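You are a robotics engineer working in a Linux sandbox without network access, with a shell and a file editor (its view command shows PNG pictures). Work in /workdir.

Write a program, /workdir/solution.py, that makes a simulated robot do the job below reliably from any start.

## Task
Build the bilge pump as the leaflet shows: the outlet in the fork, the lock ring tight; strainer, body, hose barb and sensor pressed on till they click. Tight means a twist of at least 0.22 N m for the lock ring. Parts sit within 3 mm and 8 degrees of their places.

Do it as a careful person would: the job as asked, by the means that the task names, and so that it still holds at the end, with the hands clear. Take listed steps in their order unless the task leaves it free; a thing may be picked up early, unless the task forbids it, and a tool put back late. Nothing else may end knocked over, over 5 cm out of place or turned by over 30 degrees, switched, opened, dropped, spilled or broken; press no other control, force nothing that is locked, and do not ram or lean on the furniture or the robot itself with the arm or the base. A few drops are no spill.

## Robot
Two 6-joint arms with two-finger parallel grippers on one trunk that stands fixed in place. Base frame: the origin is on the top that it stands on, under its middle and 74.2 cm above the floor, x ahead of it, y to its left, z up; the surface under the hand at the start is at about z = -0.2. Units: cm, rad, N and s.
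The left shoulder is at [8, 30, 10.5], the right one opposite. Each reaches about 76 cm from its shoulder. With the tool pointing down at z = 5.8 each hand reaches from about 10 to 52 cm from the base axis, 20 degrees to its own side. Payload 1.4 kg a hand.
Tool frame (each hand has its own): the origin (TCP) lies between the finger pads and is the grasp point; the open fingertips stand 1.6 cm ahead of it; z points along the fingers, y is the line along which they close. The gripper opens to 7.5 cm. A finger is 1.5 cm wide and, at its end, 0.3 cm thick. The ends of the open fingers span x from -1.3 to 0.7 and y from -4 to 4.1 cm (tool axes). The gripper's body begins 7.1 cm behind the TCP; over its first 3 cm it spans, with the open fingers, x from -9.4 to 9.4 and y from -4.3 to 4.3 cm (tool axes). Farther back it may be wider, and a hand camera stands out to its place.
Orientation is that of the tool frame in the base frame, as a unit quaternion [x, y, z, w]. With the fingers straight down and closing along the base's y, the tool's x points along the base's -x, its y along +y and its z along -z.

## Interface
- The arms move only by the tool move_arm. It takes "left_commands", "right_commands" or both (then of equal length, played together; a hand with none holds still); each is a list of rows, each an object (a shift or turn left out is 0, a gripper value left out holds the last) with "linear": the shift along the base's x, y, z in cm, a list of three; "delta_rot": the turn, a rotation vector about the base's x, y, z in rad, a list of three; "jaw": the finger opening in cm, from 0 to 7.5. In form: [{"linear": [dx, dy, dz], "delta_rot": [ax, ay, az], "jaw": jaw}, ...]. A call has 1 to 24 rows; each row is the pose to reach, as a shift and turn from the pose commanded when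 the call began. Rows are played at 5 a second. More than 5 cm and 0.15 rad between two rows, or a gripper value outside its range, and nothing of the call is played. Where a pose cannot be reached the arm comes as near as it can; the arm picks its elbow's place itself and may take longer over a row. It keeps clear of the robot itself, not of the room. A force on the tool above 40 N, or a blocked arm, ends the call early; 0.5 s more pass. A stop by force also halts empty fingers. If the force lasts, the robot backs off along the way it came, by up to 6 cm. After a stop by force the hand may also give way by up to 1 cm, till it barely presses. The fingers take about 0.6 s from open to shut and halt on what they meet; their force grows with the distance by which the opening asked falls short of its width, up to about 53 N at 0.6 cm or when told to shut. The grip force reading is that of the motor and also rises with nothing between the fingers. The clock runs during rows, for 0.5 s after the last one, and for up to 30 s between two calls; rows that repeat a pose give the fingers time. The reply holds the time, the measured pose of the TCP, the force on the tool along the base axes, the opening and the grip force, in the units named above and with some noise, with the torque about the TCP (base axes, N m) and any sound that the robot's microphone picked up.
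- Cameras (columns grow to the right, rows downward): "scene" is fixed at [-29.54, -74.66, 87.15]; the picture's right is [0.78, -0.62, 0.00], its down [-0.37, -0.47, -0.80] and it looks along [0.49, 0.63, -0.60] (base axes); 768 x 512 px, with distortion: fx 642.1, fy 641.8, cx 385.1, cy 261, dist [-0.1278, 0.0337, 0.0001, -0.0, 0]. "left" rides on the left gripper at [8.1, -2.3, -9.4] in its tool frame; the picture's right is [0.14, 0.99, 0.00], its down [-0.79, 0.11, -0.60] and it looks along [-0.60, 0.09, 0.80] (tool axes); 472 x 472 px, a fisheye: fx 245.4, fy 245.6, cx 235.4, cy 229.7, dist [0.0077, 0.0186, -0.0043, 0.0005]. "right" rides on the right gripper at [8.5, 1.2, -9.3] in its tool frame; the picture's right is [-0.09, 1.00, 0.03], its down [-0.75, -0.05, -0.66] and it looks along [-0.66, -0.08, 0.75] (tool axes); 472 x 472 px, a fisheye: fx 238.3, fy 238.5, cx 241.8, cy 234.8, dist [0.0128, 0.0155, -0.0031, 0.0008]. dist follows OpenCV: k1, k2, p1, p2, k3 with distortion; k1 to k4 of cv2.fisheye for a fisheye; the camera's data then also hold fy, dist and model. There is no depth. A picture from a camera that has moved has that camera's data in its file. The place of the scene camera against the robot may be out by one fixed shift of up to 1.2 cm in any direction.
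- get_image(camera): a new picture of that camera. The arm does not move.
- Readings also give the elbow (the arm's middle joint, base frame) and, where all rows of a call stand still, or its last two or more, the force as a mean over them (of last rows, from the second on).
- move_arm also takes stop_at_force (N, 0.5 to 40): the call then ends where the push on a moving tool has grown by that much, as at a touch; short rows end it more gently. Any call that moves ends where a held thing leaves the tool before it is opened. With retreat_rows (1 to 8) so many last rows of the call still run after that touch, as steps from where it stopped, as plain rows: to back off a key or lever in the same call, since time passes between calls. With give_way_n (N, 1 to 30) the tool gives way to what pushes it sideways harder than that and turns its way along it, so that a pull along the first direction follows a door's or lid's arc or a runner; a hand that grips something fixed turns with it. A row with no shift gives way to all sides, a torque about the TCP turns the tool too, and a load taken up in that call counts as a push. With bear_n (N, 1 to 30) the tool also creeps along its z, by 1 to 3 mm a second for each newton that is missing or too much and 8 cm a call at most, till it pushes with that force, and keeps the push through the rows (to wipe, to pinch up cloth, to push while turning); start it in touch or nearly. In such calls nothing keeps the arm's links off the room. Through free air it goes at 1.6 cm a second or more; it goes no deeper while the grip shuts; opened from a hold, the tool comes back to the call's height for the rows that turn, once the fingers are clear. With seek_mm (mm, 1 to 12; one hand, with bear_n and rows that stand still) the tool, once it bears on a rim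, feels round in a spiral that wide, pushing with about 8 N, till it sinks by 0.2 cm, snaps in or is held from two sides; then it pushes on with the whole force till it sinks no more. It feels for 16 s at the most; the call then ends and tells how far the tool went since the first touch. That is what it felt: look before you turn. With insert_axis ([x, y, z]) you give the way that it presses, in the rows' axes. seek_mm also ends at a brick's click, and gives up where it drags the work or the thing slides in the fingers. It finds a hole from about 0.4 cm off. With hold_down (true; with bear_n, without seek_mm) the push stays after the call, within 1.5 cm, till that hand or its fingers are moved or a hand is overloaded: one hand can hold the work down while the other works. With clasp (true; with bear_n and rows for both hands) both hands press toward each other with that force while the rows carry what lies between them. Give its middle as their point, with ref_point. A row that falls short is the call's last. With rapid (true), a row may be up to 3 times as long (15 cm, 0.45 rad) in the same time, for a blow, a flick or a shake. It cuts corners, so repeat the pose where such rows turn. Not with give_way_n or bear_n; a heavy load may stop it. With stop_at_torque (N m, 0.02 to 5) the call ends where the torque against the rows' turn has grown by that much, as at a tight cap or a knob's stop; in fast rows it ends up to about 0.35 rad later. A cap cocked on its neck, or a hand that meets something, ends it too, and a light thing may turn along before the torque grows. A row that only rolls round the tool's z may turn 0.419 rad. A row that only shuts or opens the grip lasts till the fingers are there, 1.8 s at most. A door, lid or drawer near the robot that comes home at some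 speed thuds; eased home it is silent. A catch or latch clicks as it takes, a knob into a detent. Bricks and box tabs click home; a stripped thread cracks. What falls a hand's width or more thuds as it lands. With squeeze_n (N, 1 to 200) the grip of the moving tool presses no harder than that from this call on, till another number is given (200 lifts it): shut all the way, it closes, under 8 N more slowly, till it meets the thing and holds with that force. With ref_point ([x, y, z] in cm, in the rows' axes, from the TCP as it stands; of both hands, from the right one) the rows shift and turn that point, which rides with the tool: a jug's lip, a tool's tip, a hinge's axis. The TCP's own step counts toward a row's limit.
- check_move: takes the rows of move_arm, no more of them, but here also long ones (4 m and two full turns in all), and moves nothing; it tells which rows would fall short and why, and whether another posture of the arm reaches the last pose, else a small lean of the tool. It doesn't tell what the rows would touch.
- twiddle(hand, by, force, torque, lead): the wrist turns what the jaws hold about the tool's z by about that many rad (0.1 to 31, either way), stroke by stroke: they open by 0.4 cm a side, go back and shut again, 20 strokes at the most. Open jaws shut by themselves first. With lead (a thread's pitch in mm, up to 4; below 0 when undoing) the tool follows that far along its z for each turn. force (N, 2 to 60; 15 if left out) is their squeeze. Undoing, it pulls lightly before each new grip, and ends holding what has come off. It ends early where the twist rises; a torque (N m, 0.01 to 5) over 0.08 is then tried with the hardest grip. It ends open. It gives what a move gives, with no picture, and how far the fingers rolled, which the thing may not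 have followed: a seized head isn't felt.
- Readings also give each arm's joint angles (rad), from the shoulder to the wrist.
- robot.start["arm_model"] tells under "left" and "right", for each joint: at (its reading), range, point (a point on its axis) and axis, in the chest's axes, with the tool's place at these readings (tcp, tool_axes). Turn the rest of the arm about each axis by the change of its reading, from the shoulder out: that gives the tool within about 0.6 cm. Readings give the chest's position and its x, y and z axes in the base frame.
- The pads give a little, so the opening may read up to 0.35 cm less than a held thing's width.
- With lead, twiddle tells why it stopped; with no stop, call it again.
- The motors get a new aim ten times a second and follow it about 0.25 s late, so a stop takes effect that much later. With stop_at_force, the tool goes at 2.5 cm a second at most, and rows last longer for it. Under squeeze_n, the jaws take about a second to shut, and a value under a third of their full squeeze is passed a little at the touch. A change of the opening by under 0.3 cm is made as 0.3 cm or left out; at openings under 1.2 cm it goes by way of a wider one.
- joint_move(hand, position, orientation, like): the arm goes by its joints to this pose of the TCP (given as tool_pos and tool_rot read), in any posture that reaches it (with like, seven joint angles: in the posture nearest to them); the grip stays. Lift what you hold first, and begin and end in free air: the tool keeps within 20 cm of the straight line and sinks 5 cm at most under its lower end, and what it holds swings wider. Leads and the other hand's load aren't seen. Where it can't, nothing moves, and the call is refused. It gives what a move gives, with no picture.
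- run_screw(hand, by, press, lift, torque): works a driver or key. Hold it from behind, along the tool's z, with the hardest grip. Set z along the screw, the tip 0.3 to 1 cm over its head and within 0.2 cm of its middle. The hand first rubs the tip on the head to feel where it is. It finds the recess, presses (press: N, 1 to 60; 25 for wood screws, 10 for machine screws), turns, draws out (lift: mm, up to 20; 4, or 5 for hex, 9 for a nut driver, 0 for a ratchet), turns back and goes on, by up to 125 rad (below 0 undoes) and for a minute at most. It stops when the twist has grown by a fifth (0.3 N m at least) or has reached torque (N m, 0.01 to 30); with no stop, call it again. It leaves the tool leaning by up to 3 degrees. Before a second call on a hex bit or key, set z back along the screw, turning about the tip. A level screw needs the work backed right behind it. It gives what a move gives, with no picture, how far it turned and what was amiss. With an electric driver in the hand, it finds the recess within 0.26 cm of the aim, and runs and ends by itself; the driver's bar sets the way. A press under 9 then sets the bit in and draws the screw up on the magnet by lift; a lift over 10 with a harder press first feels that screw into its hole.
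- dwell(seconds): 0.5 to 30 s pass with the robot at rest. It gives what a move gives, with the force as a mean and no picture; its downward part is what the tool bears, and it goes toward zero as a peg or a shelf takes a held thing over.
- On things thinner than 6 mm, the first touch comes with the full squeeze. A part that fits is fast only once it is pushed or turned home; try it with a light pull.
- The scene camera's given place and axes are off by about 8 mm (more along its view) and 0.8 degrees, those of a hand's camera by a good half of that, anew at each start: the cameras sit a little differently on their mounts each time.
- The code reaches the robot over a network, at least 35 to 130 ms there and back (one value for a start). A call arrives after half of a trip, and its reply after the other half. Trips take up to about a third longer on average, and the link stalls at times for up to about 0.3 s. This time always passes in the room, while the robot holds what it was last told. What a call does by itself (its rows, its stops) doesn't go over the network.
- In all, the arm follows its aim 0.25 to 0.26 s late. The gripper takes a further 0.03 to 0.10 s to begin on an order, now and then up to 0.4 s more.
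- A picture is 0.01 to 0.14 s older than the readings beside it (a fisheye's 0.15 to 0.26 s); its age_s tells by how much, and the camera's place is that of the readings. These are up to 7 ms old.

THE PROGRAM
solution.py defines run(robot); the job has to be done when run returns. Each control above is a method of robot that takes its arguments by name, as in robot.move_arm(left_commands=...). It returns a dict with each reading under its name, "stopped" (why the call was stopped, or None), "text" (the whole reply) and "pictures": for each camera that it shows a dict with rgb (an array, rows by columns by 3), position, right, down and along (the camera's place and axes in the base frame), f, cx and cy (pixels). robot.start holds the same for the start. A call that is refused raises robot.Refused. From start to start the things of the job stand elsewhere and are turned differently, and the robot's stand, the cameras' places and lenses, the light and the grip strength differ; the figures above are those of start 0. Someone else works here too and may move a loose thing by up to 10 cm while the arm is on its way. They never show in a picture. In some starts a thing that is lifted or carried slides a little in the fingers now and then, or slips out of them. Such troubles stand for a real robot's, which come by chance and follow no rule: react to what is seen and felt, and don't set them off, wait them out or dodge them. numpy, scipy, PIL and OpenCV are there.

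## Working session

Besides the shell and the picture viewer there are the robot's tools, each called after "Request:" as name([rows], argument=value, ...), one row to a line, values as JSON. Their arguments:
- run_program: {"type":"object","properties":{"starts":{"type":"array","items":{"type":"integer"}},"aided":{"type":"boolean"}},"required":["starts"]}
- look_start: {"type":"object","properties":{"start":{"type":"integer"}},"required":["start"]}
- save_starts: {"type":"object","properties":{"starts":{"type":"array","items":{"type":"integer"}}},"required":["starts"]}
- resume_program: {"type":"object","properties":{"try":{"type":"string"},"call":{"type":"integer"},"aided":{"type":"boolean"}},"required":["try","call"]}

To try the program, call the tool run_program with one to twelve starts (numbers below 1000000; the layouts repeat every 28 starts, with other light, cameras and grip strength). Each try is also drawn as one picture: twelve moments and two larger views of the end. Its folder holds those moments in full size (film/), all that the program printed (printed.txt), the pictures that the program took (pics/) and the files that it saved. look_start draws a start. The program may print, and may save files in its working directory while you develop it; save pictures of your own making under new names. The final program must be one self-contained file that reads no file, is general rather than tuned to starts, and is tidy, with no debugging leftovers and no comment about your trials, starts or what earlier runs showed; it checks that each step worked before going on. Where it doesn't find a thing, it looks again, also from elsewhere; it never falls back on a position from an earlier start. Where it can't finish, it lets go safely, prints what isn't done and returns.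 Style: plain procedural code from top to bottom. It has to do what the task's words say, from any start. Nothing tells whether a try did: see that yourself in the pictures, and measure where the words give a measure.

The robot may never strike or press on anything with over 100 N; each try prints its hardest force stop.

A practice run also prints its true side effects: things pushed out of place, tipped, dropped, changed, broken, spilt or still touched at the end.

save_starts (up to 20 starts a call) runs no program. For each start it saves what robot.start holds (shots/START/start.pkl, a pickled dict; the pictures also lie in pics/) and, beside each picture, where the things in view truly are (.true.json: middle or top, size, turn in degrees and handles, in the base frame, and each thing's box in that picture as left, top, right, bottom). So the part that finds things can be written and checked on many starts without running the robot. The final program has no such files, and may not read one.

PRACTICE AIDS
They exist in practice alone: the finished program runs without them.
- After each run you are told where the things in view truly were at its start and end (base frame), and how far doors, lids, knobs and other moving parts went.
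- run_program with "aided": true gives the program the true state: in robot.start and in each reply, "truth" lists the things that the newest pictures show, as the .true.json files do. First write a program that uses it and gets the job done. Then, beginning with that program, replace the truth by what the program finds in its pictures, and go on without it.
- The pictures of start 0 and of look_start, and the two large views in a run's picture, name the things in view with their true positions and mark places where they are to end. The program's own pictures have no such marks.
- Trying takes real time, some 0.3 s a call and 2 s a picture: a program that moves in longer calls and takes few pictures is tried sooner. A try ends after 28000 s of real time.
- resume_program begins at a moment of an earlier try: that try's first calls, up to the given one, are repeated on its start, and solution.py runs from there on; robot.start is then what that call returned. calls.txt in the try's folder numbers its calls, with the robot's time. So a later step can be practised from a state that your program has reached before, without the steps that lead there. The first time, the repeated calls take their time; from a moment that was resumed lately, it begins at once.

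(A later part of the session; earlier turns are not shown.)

```bash
cd /workdir && ls && wc -l src/*.py
```

```text
__pycache__
dev
pics
runs
shots
solution.py
src
start0
tmp
    9 src/00_head.py
   60 src/10_geometry.py
  111 src/20_solids.py
   66 src/30_shapes.py
  129 src/40_kinematics.py
  194 src/50_vision.py
  210 src/60_scene.py
  183 src/70_motion.py
  149 src/75_planning.py
  427 src/80_steps.py
 1538 total
```

```bash
cd /workdir && cat src/00_head.py src/10_geometry.py src/20_solids.py src/30_shapes.py
```

```text
import itertools
import time
from types import SimpleNamespace

import cv2
import numpy as np
from scipy.spatial import ConvexHull
from scipy.spatial.transform import Rotation

# ---------------------------------------------------------------- poses

def rot(vector):
    return cv2.Rodrigues(np.asarray(vector, float))[0]


def pose(R=np.eye(3), p=(0, 0, 0)):
    T = np.eye(4)
    T[:3, :3], T[:3, 3] = R, p
    return T


def shift(x=0.0, y=0.0, z=0.0):
    return pose(p=(x, y, z))


def upright(p, yaw=0.0):
    return pose(rot([0, 0, yaw]), p)


def inv(T):
    return pose(T[:3, :3].T, -T[:3, :3].T @ T[:3, 3])


def apply(T, points):
    return points @ T[:3, :3].T + T[:3, 3]


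def twist(x):
    """The pose of a shift x[:3] and a rotation vector x[3:]."""
    return pose(rot(x[3:]), x[:3])


def untwist(T):
    return np.r_[T[:3, 3], Rotation.from_matrix(T[:3, :3]).as_rotvec()]


def adjoint(T):
    """Carries a small twist from the frame T into the frame that T is given in."""
    R = T[:3, :3]
    return np.block([[R, np.cross(T[:3, 3], R.T).T], [np.zeros((3, 3)), R]])


def spread(*sigmas):
    """The covariance of a twist with these six standard deviations."""
    return np.diag(np.square(sigmas))


def unit(v):
    return v / (np.linalg.norm(v, axis=-1, keepdims=True) + 1e-12)


def wrap(angle):
    return (angle + np.pi) % (2 * np.pi) - np.pi


def heading(v):
    return np.arctan2(v[1], v[0])


# ---------------------------------------------------------------- solids
# A shape is a list of solids: bodies of revolution and convex hulls, with painted faces.

NONE, BLACK, WHITE, GREY, STEEL, BLUE, RED, GREEN, YELLOW, ORANGE = range(10)


def lathe(paint, profile, frame=np.eye(4)):
    """A body of revolution. The profile (radius, height[, paint]) runs anticlockwise."""
    a = np.array([p[:2] for p in profile], float)
    paints = np.array([p[2] if len(p) > 2 else paint for p in profile])
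    middle = np.array([0, 0, (a[:, 1].min() + a[:, 1].max()) / 2])
    return dict(frame=frame, profile=a, paints=paints, middle=middle,
                radius=np.hypot(a[:, 0], a[:, 1] - middle[2]).max())


def hull(paint, points):
    points = np.array(points, float)
    faces = ConvexHull(points)
    edges = [sorted(set(faces.simplices[i]) & set(faces.simplices[j]))
             for i, others in enumerate(faces.neighbors) for j in others
             if i < j and faces.equations[i, :3] @ faces.equations[j, :3] < 0.97]
    middle = points.mean(0)
    return dict(frame=np.eye(4), planes=np.unique(faces.equations.round(7), axis=0), paint=paint,
                edges=points[sorted(edges)], middle=middle,
                radius=np.linalg.norm(points - middle, axis=1).max())


def block(paint, xs, ys, zs):
    return hull(paint, list(itertools.product(xs, ys, zs)))


def placed(shape, T):
    return [dict(solid, frame=T @ solid["frame"]) for solid in shape]


def hit_lathe(solid, eye, rays):
    r0, z0 = solid["profile"].T
    dr, dz = (np.roll(solid["profile"], -1, 0) - solid["profile"]).T
    flat = np.abs(dz) < 1e-3
    slope = dr / np.where(flat, 1, dz)
    across, toward = (rays[:, :2] ** 2).sum(1)[:, None], (rays[:, :2] @ eye[:2])[:, None]
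    up = rays[:, 2:] + 1e-12
    r_eye = r0 + slope * (eye[2] - z0)
    a, b, c = across - (slope * up) ** 2 + 1e-12, toward - r_eye * slope * up, eye[:2] @ eye[:2] - r_eye ** 2
    root = b * b - a * c
    t = np.where(flat, (z0 - eye[2]) / up, (-b - np.sign(dz) * np.sqrt(np.abs(root))) / a)
    r = np.sqrt(np.abs(across * t * t + 2 * toward * t + eye[:2] @ eye[:2]))
    along = np.where(flat, (r - r0) / (dr + 1e-12), (eye[2] + t * up - z0) / (dz + 1e-12))
    t = np.where((flat | (root > 0)) & (along >= 0) & (along <= 1) & (t > 0), t, np.inf)
    return t.min(1), solid["paints"][t.argmin(1)]


def hit_hull(solid, eye, rays):
    facing = rays @ solid["planes"][:, :3].T + 1e-12
    t = -(solid["planes"][:, :3] @ eye + solid["planes"][:, 3]) / facing
    enter, leave = np.where(facing < 0, t, 0).max(1), np.where(facing > 0, t, np.inf).min(1)
    return np.where(enter < leave, enter, np.inf), np.full(len(rays), solid["paint"])


def cast(shape, eye, rays):
    """Distance to and paint of the first surface on each unit ray from the eye."""
    depth, paint = np.full(len(rays), np.inf), np.full(len(rays), NONE)
    for solid in shape:
        e, d = apply(inv(solid["frame"]), eye), rays @ solid["frame"][:3, :3]
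        to = solid["middle"] - e
        near = np.flatnonzero(to @ to - (d @ to) ** 2 < solid["radius"] ** 2)
        if len(near):
            t, p = (hit_lathe if "profile" in solid else hit_hull)(solid, e, d[near])
            first = t < depth[near]
            depth[near[first]], paint[near[first]] = t[first], p[first]
    return depth, paint


def outline(solid, eye, step):
    """Points and tangents along the creases and the silhouette of a solid."""
    points, tangents, lines = [], [], list(solid.get("edges", []))
    if "profile" in solid:
        e = apply(inv(solid["frame"]), eye)
        start, end = solid["profile"], np.roll(solid["profile"], -1, 0)
        way = unit(end - start)
        crease = ((way * np.roll(way, 1, 0)).sum(1) < 0.6) | (solid["paints"] != np.roll(solid["paints"], 1))
        for i, ((r, z), (r1, z1)) in enumerate(zip(start, end)):
            if r > 0:
                angle = np.linspace(0, 2 * np.pi, max(8, int(2 * np.pi * r / step)), endpoint=False)
                c, s = np.cos(angle), np.sin(angle)
                front = [w[1] * (e[0] * c + e[1] * s - r) - w[0] * (e[2] - z) > 0 for w in way[[i - 1, i]]]
                keep = crease[i] | (front[0] != front[1])
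                points.append(np.c_[r * c, r * s, z + 0 * c][keep])
                tangents.append(np.c_[-s, c, 0 * c][keep])
            cosine = (r + way[i, 0] / (way[i, 1] + 1e-12) * (e[2] - z)) / (np.hypot(e[0], e[1]) + 1e-9)
            if r + r1 > 0 and abs(cosine) < 1:
                for angle in heading(e) + np.arccos(cosine) * np.array([-1, 1]):
                    c, s = np.cos(angle), np.sin(angle)
                    lines.append(np.array([[r * c, r * s, z], [r1 * c, r1 * s, z1]]))
    for a, b in lines:
        count = int(np.linalg.norm(np.cross(b - a, unit(a - apply(inv(solid["frame"]), eye)))) / step + 0.5)
        points.append(a + (np.arange(count)[:, None] + 0.5) / max(count, 1) * (b - a))
        tangents.append(np.tile(unit(b - a), (count, 1)))
    return apply(solid["frame"], np.vstack(points)), np.vstack(tangents) @ solid["frame"][:3, :3].T


def scaled(shape, s):
    solids = []
    for solid in shape:
        grown = {key: solid[key] * s for key in ("profile", "edges", "middle", "radius") if key in solid}
        if "planes" in solid:
            grown["planes"] = solid["planes"] * [1, 1, 1, s]
        solids.append(dict(solid, frame=pose(solid["frame"][:3, :3], solid["frame"][:3, 3] * s), **grown))
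    return solids


# ---------------------------------------------------------------- the pump and the gripper (cm)
# Each part has its origin in the middle of its underside. The plate's origin lies on the table
# under the boss, with x towards the cradle. The common scale of all these is measured.

OUTLET_X, CRADLE_X, PLATE_TOP = 5.61, 12.57, 0.55


def pump_shapes():
    sides = (-1, 1)
    fittings = [lathe(STEEL, [(0, 0), (1.14, 0), (1.14, 0.33), (0, 0.33)]),
                block(STEEL, (5.07, 6.25), (-1.31, 1.31), (0, 2.31))]
    for a in sides:
        fittings += [block(STEEL, (5.07, 6.25), (1.31 * a, 1.89 * a), (0, 3.4)),
                     block(BLACK, (CRADLE_X - 2.09, CRADLE_X + 2.09), (2.69 * a, 3.09 * a), (0, 0.81)),
                     block(BLACK, (CRADLE_X + 1.69 * a, CRADLE_X + 2.09 * a), (-3.09, 3.09), (0, 0.81))]
    corner = [(1.59, 2.41, 0), (1.41, 2.59, 0), (1.59, 2.41, 3.42), (1.41, 2.59, 3.42), (1.41, 2.41, 3.6)]
    return {
        "plate": [block(STEEL, (-4.93, 16.03), (-4.78, 4.78), (0, PLATE_TOP))] + placed(fittings, shift(z=PLATE_TOP)),
        "strainer": [lathe(BLUE, [(0, 0), (3, 0), (3, 1.93), (2.65, 1.93), (2.65, 0.81), (0.19, 0.81, STEEL),
                                  (0.19, 2.3, STEEL), (0, 2.6)])],
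        "impeller": [lathe(BLACK, [(0.23, 0), (1.7, 0), (1.7, 0.11), (0.67, 0.11), (0.67, 2.6), (0.23, 2.6)])],
        "body": [lathe(WHITE, [(1.92, 0), (2.607, 0), (2.607, 5.65), (2.15, 5.65), (2.15, 6), (1.92, 6)]),
                 lathe(WHITE, [(0, 1.85), (1.2, 1.85), (1.2, 4.84), (0.81, 4.84), (0.81, 3.4), (0, 3.4)],
                       shift(OUTLET_X)),
                 lathe(WHITE, [(0, 2.2), (0.9, 2.2), (0.9, 4.72), (0, 4.72)],
                       pose(rot([0, np.pi / 2, 0]), (0, 0, 2.63)))],
        "seal ring": [lathe(ORANGE, [(2.2, 0), (2.4, 0), (2.645, 0.2), (2.645, 0.4), (2.4, 0.6), (2.2, 0.6)])],
        "cartridge": [lathe(RED, [(0, 0, BLACK), (1.72, 0, BLACK), (1.72, 2), (2.6, 2), (2.6, 2.38), (1.963, 2.38),
                                  (1.963, 3.58, WHITE), (1.963, 4.6), (1.963, 5.93), (1.71, 6.4), (0, 6.4)])],
        "lock ring": [lathe(BLACK, [(2.65, 0), (2.966, 0), (2.966, 1.99), (2.044, 1.99), (2.044, 1.7), (2.65, 1.7)])],
        "insert": [lathe(GREEN, [(0, 0), (0.675, 0), (0.675, 0.79), (1.15, 0.79), (1.15, 1.08), (0.584, 1.08),
                                 (0.584, 2), (0.26, 2.4), (0, 2.4)])],
        "hose barb": [lathe(GREY, [(1.23, 0), (1.594, 0), (1.594, 1.68), (1.005, 1.68), (1.005, 3.7), (0.94, 4.4),
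                                   (0.68, 4.4), (0.68, 1.3), (1.23, 1.3)])],
        "sensor": [hull(YELLOW, [(a * x, b * y, z) for a in sides for b in sides for x, y, z in corner])]
                  + [lathe(BLACK, [(0, 3.4), (0.58, 3.61), (0, 3.61)], shift(y=1.2 * a)) for a in sides]}


def finger_shapes(side, jaw):
    """The two fingers in the tool frame."""
    shape = []
    for sign, root in ((side, -6.7), (-side, -5.97)):
        tip = [(0.77, 0, 1.6), (0.77, 0.27, 1.6), (-0.43, 0, 1.6), (-0.43, 0.15, 1.6)]
        waist = [(0.77, 0.08, -1.07), (0.77, 0.75, -1.07), (-2.76, 0.08, -1.07), (-2.76, 0.23, -1.07)]
        back = [(0.77, 2.51, -5.29), (-6.41, 0.37, -5)] + list(itertools.product((0.77, -6.41), (0.37, 2.51), [root]))
        shape += [hull(BLACK, [(x - 0.13, sign * (jaw / 2 + y), z - 0.1) for x, y, z in waist + end])
                  for end in (tip, back)]
    return shape


def palm_shapes(side):
    return [block(BLACK, (-9, -1.6), (-6.5, 6.5), (-20, -6)), block(BLACK, (-9, 0.6), (-4 * side, 6.5 * side), (-20, -6))]


# How each thing looks from above: its paint, the inner and outer radius of its patch, the height
# of that patch, and into how many different headings it has to be turned to be recognised.
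LOOKS = {"plate": (STEEL, 0, 7, 0.5, 12), "strainer": (BLUE, 0, 3, 1.2, 1), "impeller": (BLACK, 0, 1.6, 0.8, 1),
         "body": (WHITE, 0, 3.4, 3, 12), "seal ring": (ORANGE, 2, 2.8, 0.3, 1), "cartridge": (RED, 0, 2.5, 4.3, 1),
         "lock ring": (BLACK, 1.5, 3, 1.3, 1), "insert": (GREEN, 0, 1.1, 1.2, 1), "hose barb": (GREY, 0, 1.9, 1.4, 1),
         "sensor": (YELLOW, 0, 2.5, 2.4, 7)}
# The other ways than upright in which a part can rest: its tilt, and its turn about its own axis.
RESTS = {"strainer": [(3.14, 0), (1.57, 0)], "impeller": [(2.1, 0)], "body": [(1.57, 1.32), (1.57, -1.32)],
         "seal ring": [], "cartridge": [(1.75, 0)], "lock ring": [(3.14, 0), (1.57, 0)], "insert": [(1.03, 0), (2.12, 0)],
         "hose barb": [(1.78, 0)], "sensor": [(1.57, 0), (1.57, 1.57), (3.14, 0)]}
```

```bash
cd /workdir && cat src/40_kinematics.py src/50_vision.py
```

```text
# ---------------------------------------------------------------- arms and their calibration
# The joint readings are off by errors that are learnt from pictures of the plate. The estimate
# holds the plate (x, y, z, yaw), the log of the scale, and five rows of six errors for each arm:
# joint offsets, sag, backlash, the twist of its base and the twist of its tool.

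JOINTS = [0, 1, 3, 4, 5, 6]
DOWN = np.diag([-1.0, 1, -1])
ERROR_SIGMAS = np.array([[0.02, 0.02, 0.02, 0.04, 0.04, 0.04], [1e-4, 0.02, 0.02, 0.02, 0.01, 1e-4], [0.002] * 6,
                         [0.4] * 3 + [0.007] * 3, [0.06] * 3 + [0.004] * 3])


def frame_of(axes, position):
    u, _, v = np.linalg.svd(np.array(axes, float).T)
    return pose(u @ v, position)


def camera_reading(picture):
    return frame_of([picture["right"], picture["down"], picture["along"]], picture["position"])


def make_arm(start, name, first_error):
    model, chest = start["arm_model"][name], np.array(start["chest position"])
    at, limits, points, axes = (np.array(model[key])[JOINTS] for key in ("at", "range", "point", "axis"))
    tool = frame_of(model["tool_axes"], model["tcp"] + chest)
    mount = inv(tool) @ camera_reading(start["pictures"][name])
    return SimpleNamespace(name=name, side=1 if name == "left" else -1, at=at, limits=limits, points=points + chest,
                           axes=unit(axes), tool=tool, given_mount=mount, mount=mount, gains=np.ones(3), wood=None,
                           errors=slice(first_error, first_error + ERROR_SIGMAS.size), q=at.copy(), aim=at.copy(),
                           play=np.zeros(6), jaw=start[name + "_gripper_width"], held=None)


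def forward(arm, q):
    """The tool's pose and Jacobian at these joint angles."""
    T, axes, points = np.eye(4), [], []
    for axis, point, angle in zip(arm.axes, arm.points, q - arm.at):
        axes.append(T[:3, :3] @ axis)
        points.append(apply(T, point))
        R = rot(axis * angle)
        T = T @ pose(R, point - R @ point)
    T = T @ arm.tool
    return T, np.vstack([np.cross(axes, T[:3, 3] - points).T, np.transpose(axes)])


def angle_about(axis, a, b):
    return np.arctan2(np.linalg.det([axis, a, b]), a @ b - (axis @ a) * (axis @ b))


def inverse(arm, T):
    """The joint angles of a tool pose, or None beyond the arm's length."""
    base, shoulder, elbow, wrist, p4, p5 = arm.points
    up, pitch_axis, _, _, yaw_axis, roll_axis = arm.axes
    centre = p5 + roll_axis * ((p4 - p5) @ roll_axis)
    motion = T @ inv(arm.tool)
    swing = angle_about(up, centre - base, apply(motion, centre) - base)
    back = rot(-up * swing)
    M, normal = back @ motion[:3, :3], np.cross(pitch_axis, [roll_axis, back @ motion[:3, :3] @ roll_axis])
    new_yaw_axis = unit(normal[1]) * np.sign(normal[0] @ yaw_axis)
    pitch = angle_about(pitch_axis, yaw_axis, new_yaw_axis)
    pitched = rot(pitch_axis * pitch)
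    span = back @ (apply(motion, centre) - base) + base + pitched @ (wrist - centre) - shoulder
    upper, fore = elbow - shoulder, wrist - elbow
    cosine = (span @ span - upper @ upper - fore @ fore) / (2 * np.sqrt((upper @ upper) * (fore @ fore)))
    if abs(cosine) > 1:
        return None
    bend = np.arccos(cosine) - angle_about(pitch_axis, upper, fore)
    lean = angle_about(pitch_axis, upper + rot(pitch_axis * bend) @ fore, span)
    return arm.at + [swing, lean, bend, pitch - lean - bend,
                     angle_about(yaw_axis, roll_axis, pitched.T @ M @ roll_axis),
                     angle_about(roll_axis, M.T @ new_yaw_axis, yaw_axis)]


def joint_room(arm, q):
    return -1.0 if q is None else min((q - arm.limits[:, 0]).min(), (arm.limits[:, 1] - q).min())


def gravity_levers(arm, q):
    T, J = forward(arm, q)
    weight = T[:3, :3] @ [-4.4, 0, -14]
    return (J[2] + J[3] * weight[1] - J[4] * weight[0]) / 30


def true_tool(arm, estimate, q, play):
    offsets, sag, backlash, base, tool = estimate[arm.errors].reshape(-1, 6)
    return twist(base) @ forward(arm, q + offsets + sag * gravity_levers(arm, q) + backlash * play)[0] @ twist(tool)


def tool_pose(job, arm):
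    return true_tool(arm, job.estimate, arm.q, arm.play)


def joints_for(job, arm, T, play=0):
    """The joint readings at which the tool truly has the pose T, or None."""
    offsets, sag, backlash, base, tool = job.estimate[arm.errors].reshape(-1, 6)
    q = inverse(arm, inv(twist(base)) @ T @ inv(twist(tool)))
    return None if q is None else q - offsets - sag * gravity_levers(arm, q - offsets) - backlash * play


def plate_pose(estimate):
    return upright(estimate[:3], estimate[3])


def camera_pose(view, estimate):
    return true_tool(view.arm, estimate, view.q, view.play) @ view.arm.mount


def plate_in_view(job, view):
    """Where a view should show the plate, the Jacobian of that by the estimate, and its noise."""
    def predict(estimate):
        T = inv(camera_pose(view, estimate)) @ plate_pose(estimate)
        return pose(T[:3, :3], T[:3, 3] * job.scale / np.exp(estimate[4]))

    T, J = predict(job.estimate), np.zeros((6, len(job.estimate)))
    for i in np.r_[0:5, view.arm.errors]:
        J[:, i] = untwist(inv(T) @ predict(job.estimate + 1e-5 * np.eye(len(job.estimate))[i])) / 1e-5
    A = adjoint(inv(T))
    return T, J, A @ spread(0.05, 0.05, 0.05, 0.003, 0.003, 0.003) @ A.T


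def learn(job, view, sighting):
    """One Kalman step on the estimate from a sighting of the plate."""
    prior = job.estimate
    for _ in range(3):
        T, J, noise = plate_in_view(job, view)
        gain = job.cov @ J.T @ np.linalg.inv(J @ job.cov @ J.T + noise + sighting.cov)
        job.estimate = prior + gain @ (untwist(inv(T) @ sighting.pose) + J @ (job.estimate - prior))
    job.cov = job.cov - gain @ J @ job.cov
    job.cov = (job.cov + job.cov.T) / 2


# ---------------------------------------------------------------- fitting shapes to pictures
# Poses here are given in the camera's frame, and their covariances in the shape's own frame.

PIXEL, FIELD = 1 / 240, 1.07  # rad: one pixel, and the fisheye's usable half angle
PLAIN = (WHITE, GREY, STEEL)


def project(lens, X):
    r = np.hypot(X[..., 0], X[..., 1]) + 1e-9
    angle = np.arctan2(r, X[..., 2])
    k, a = [float(c) for c in lens["dist"]], angle * angle
    d = angle * (1 + a * (k[0] + a * (k[1] + a * (k[2] + a * k[3])))) / r
    return np.stack([lens["cx"] + lens["f"] * d * X[..., 0], lens["cy"] + lens["fy"] * d * X[..., 1]], -1)


def sample(view, image, X, mode=cv2.INTER_LINEAR):
    """The image's values towards the points X (rows by columns by 3)."""
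    return cv2.remap(image, project(view.lens, X.astype(np.float32)).astype(np.float32), None, mode)


def ramp(x, zero, one):
    return np.clip((x - zero) / (one - zero), 0, 1)


def paint_maps(rgb, wood):
    """How much each pixel looks like each paint, from 0 to 255; NONE stands for the bare table."""
    hue, saturation, value = cv2.split(cv2.cvtColor(rgb + 6, cv2.COLOR_RGB2HSV))
    tint = (rgb + 6) / (rgb + 6).mean(2, keepdims=True) - 1
    woody = tint @ wood / (wood @ wood)
    table = ramp(np.linalg.norm(tint - wood, axis=2) / (0.05 + 0.3 * np.linalg.norm(wood)), 1.3, 0.7)
    value = value / np.median(value[table >= min(0.9, table.max())])
    wood_saturation = 1 - (1 + wood.min()) / (1 + wood.max())
    vivid = ramp(saturation, max(wood_saturation + 0.05, 0.4), max(wood_saturation + 0.17, 0.6))
    plain = ramp(woody, 0.75, 0.35) * ramp(saturation, 0.45, 0.3)

    def hued(middle, width):
        return ramp(np.abs((hue - middle + 180) % 360 - 180), width + 8, width)

    maps = {NONE: table * ramp(value, 0.3, 0.5),
            BLACK: ramp(value, 0.65, 0.4) * ramp(saturation, 0.65, 0.5),
            WHITE: plain * ramp(value, 0.45, 0.8),
            GREY: plain * ramp(value, 0.15, 0.35) * ramp(value, 1.5, 1.1),
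            STEEL: plain * ramp(value, 0.3, 0.5),
            BLUE: hued(222, 25) * ramp(saturation, 0.25, 0.45),
            RED: hued(0, 17) * ramp(saturation, 0.4, 0.6),
            GREEN: hued(140, 35) * ramp(saturation, 0.25, 0.45),
            YELLOW: hued(51, 15) * vivid * ramp(value, 0.4, 0.7),
            ORANGE: hued(25, 15) * vivid * ramp(value, 0.4, 0.7)}
    return {paint: (255 * m).astype(np.uint8) for paint, m in maps.items()}


def make_view(arm, picture):
    rgb = picture["rgb"].astype(np.float32) * arm.gains.astype(np.float32)
    return SimpleNamespace(
        arm=arm, lens=picture, q=inverse(arm, camera_reading(picture) @ inv(arm.given_mount)),
        play=picture["play"], paints=paint_maps(cv2.GaussianBlur(rgb, None, 0.7), arm.wood),
        lab=cv2.cvtColor(rgb / 280, cv2.COLOR_RGB2Lab) * np.float32([1, 1.3, 1.3]),
        hand=placed(finger_shapes(arm.side, arm.jaw) + palm_shapes(arm.side), inv(arm.mount)))


def in_sight(view, blockers, X, margin):
    """Which of the points X lie in the picture, over margin pixels away from anything in front."""
    rays, distance = unit(X), np.linalg.norm(X, axis=1)
    around = unit(rays + margin * PIXEL * np.array([[[1, 1, 0]], [[1, -1, 0]], [[-1, 1, 0]], [[-1, -1, 0]]]))
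    depth = cast(blockers, np.zeros(3), around.reshape(-1, 3))[0].reshape(4, -1).min(0)
    pixels = project(view.lens, X)
    framed = ((pixels > 4) & (pixels < np.array(view.lab.shape[1::-1]) - 5)).all(1)
    return (depth > distance) & framed & (rays[:, 2] > np.cos(FIELD))


def edgelets(view, shape, blockers, backdrop, step):
    """The visible edge points of a shape: where they are, their normals and the paints on both sides."""
    eye = np.zeros(3)
    points, tangents = (np.vstack(a) for a in zip(*[outline(solid, eye, step) for solid in shape]))
    rays, distance = unit(points), np.linalg.norm(points, axis=1)
    normals = unit(np.cross(rays, tangents))
    depth, paint = (a.reshape(3, -1) for a in
                    cast(shape + backdrop, eye, np.vstack([rays - 2e-4 * normals, rays + 2e-4 * normals, rays])))
    keep = np.flatnonzero((np.abs(depth[:2].min(0) - distance) < 0.3) & (depth[2] > distance - 0.02))
    whole = len(keep)
    keep = keep[in_sight(view, blockers, points[keep], 2.5)]
    return SimpleNamespace(points=points[keep], rays=rays[keep], normals=normals[keep], distance=distance[keep],
                           paints=paint[:2, keep], seen=len(keep) / max(whole, 1))


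def paint_scores(view, shape, T, twists, blockers, backdrop, width):
    """How well the picture's colours match the shape at each of the twisted poses, from -1 to 1."""
    solids = placed(shape, T)
    edges = edgelets(view, solids, blockers, backdrop, 6 * PIXEL * np.linalg.norm(T[:3, 3]))
    border = np.flatnonzero(edges.paints[0] != edges.paints[1])
    border = border[::1 + len(border) // 90]
    scores, total = np.zeros(len(twists)), 1e-9
    if len(border) < 6:
        return scores
    offsets = np.array([-width, -(width + 1) / 2, -1.2, 1.2, (width + 1) / 2, width])[:, None, None] * PIXEL
    X = (unit(edges.rays[border] + offsets * edges.normals[border]) * edges.distance[border, None]).reshape(-1, 3)
    X = X[in_sight(view, blockers, X, 1.5)]
    own, labels = cast(solids, np.zeros(3), unit(X))[1], cast(solids + backdrop, np.zeros(3), unit(X))[1]
    turns = T[:3, :3] @ Rotation.from_rotvec(twists[:, 3:]).as_matrix()
    moved = apply(inv(T), X) @ turns.transpose(0, 2, 1) + apply(T, twists[:, :3])[:, None]
    pixels = project(view.lens, moved.astype(np.float32)).astype(np.float32)
    for paint in set(own) - {NONE}:
        inside, outside = (own == paint) & (labels == paint), ~np.isin(labels, PLAIN if paint in PLAIN else paint)
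        if min(inside.sum(), outside.sum()) > 3:
            values = cv2.remap(view.paints[paint], pixels, None, cv2.INTER_LINEAR) / np.float32(255)
            scores += inside.sum() * (values[:, inside].mean(1) - values[:, outside].mean(1))
            total += inside.sum()
    return scores / total


def search(view, shape, guesses, cov, blockers, backdrop):
    """The pose near one of the guesses at which the colours match best."""
    random = np.random.default_rng(0)
    trials = [(0, T, cov) for T in guesses]
    for width, kept in ((9, 3), (6, 2), (4, 1), (3, 1)):
        for i, (_, T, C) in enumerate(trials):
            twists = random.multivariate_normal(np.zeros(6), C, 300, method="eigh", check_valid="ignore")
            twists[0] = 0
            scores = paint_scores(view, shape, T, twists, blockers, backdrop, width)
            best = twists[np.argsort(-scores, kind="stable")[:15]]
            trials[i] = scores.max(), T @ twist(best[0]), np.cov(best.T) + 0.1 * C
        trials = sorted(trials, key=lambda trial: -trial[0])[:kept]
    return trials[0][1]


def edge_offsets(view, edges, reach):
    """For each edgelet the offset in pixels to the likeliest edge of the picture, and a weight."""
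    steps = np.arange(-np.ceil(2 * reach) - 2, np.ceil(2 * reach) + 2.1, 0.5)
    X = edges.rays[:, None] + edges.normals[:, None] * steps[:, None] * PIXEL
    along = np.cross(edges.normals, edges.rays)[:, None] * 1.5 * PIXEL
    lab = sum(sample(view, view.lab, X + k * along, cv2.INTER_CUBIC) for k in (-1, 0, 1)) / 3
    slope = np.linalg.norm(lab[:, 4:] + lab[:, 3:-1] - lab[:, 1:-3] - lab[:, :-4], axis=2) / 3
    left, middle, right, steps = slope[:, :-2], slope[:, 1:-1], slope[:, 2:], steps[3:-3]
    merit = (middle >= left) * (middle > right) * middle ** 2.5 / (middle ** 2 + 16) * np.exp(-0.5 * (steps / reach) ** 2)
    best = np.arange(len(merit)), merit.argmax(1)
    a, b, c = left[best], middle[best], right[best]
    offsets = steps[best[1]] + 0.5 * np.clip(0.5 * (a - c) / (a - 2 * b + c - 1e-9), -1, 1)
    return offsets, (merit[best] > 0) * b ** 2 / (b ** 2 + 9) * np.exp(-0.5 * (offsets / reach) ** 2)


def fit(view, shape, guesses, cov, blockers, backdrop=(), coarse=True):
    """Finds a shape near one of the guessed poses: by its colours first, then by its edges."""
    backdrop = list(backdrop)
    T = search(view, shape, guesses, cov, blockers, backdrop) if coarse else guesses[0]
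    prior = min(guesses, key=lambda guess: np.linalg.norm(untwist(inv(T) @ guess)[3:]))
    stiffness = np.linalg.inv(cov + 1e-9 * np.eye(6))
    for reach in (2.5, 1.7, 1.2, 1.0, 1.0):
        edges = edgelets(view, placed(shape, T), blockers, backdrop, 3 * PIXEL * np.linalg.norm(T[:3, 3]))
        if len(edges.points) < 10:
            return SimpleNamespace(pose=T, cov=cov, seen=0, colour=0, edges=0, score=0, count=0)
        offsets, weights = edge_offsets(view, edges, reach)
        border = np.where(edges.paints[0] != edges.paints[1], 1, 0.4)
        normals = edges.normals @ T[:3, :3]
        J = np.c_[normals, np.cross(apply(inv(T), edges.points), normals)] / (PIXEL * edges.distance[:, None])
        information = J.T @ (J * (weights * border)[:, None])
        pull = J.T @ (weights * border * offsets) + stiffness @ untwist(inv(T) @ prior)
        T = T @ twist(np.linalg.solve(information + stiffness, pull))
    colour = paint_scores(view, shape, T, np.zeros((1, 6)), blockers, backdrop, 4)[0]
    support = np.average(weights, weights=border)
    return SimpleNamespace(pose=T, cov=np.linalg.inv(information + 0.1 * np.eye(6)), seen=edges.seen, colour=colour,
                           edges=support, score=max(colour, 0) * support, count=len(weights))


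def calibrate_camera(arm, pictures):
    """White balance from the gripper's housing, the table's tint, and the camera's place from the fingers."""
    def colours(picture, X):
        return sample(SimpleNamespace(lens=picture), picture["rgb"].astype(np.float32), X).reshape(-1, 3)

    picture = dict(pictures[0], rgb=np.mean([p["rgb"] for p in pictures], 0))
    housing = np.array([[(-1.8, y, z) for y in np.linspace(-1, 1, 15)] for z in np.linspace(-12, -8.5, 25)])
    grey = colours(picture, apply(inv(arm.mount), housing)).mean(0) / [1.04, 1, 0.95]
    arm.gains = grey.mean() / grey
    below = np.array([[(x, y, -1) for x in np.linspace(-0.7, 0.7, 30)] for y in np.linspace(-0.7, 0.7, 30)])
    ground = np.vstack([colours(p, below @ camera_reading(p)[:3, :3]) for p in pictures]) * arm.gains + 6
    ground = ground[ground.max(1) > 50]
    arm.wood = np.median(ground / ground.mean(1, keepdims=True) - 1, 0).astype(np.float32)
    view, T = make_view(arm, picture), inv(arm.given_mount)
    fingers = finger_shapes(arm.side, arm.jaw)
    cuff = [block(BLACK, (-9, 0.7), (4.8 * arm.side, 7 * arm.side), (-7, -4.3))]
    edges = edgelets(view, placed(fingers, T), placed(palm_shapes(arm.side), T), [], 0.35)
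    border = edges.paints[0] != edges.paints[1]
    outward = (edges.normals * np.where(edges.paints[1] == NONE, 0.12, -0.12)[:, None])[border]
    shifts = np.array(list(itertools.product(np.arange(-1.44, 1.45, 0.12), repeat=3)))
    brightness = np.log(cv2.GaussianBlur(view.lab[..., 0], None, 1) + 8)
    outer, inner = (sample(view, brightness, edges.points[border] + k * outward + shifts[:, None]) for k in (1, -1))
    T = shift(*shifts[np.clip(outer - inner, -0.2, 0.5).sum(1).argmax()]) @ T
    for _ in range(2):
        found = fit(view, fingers, [T], spread(0.3, 0.3, 0.3, 0.004, 0.004, 0.004),
                    placed(palm_shapes(arm.side) + cuff, T), coarse=False)
        T = found.pose
    arm.mount = inv(T)
    return found
```

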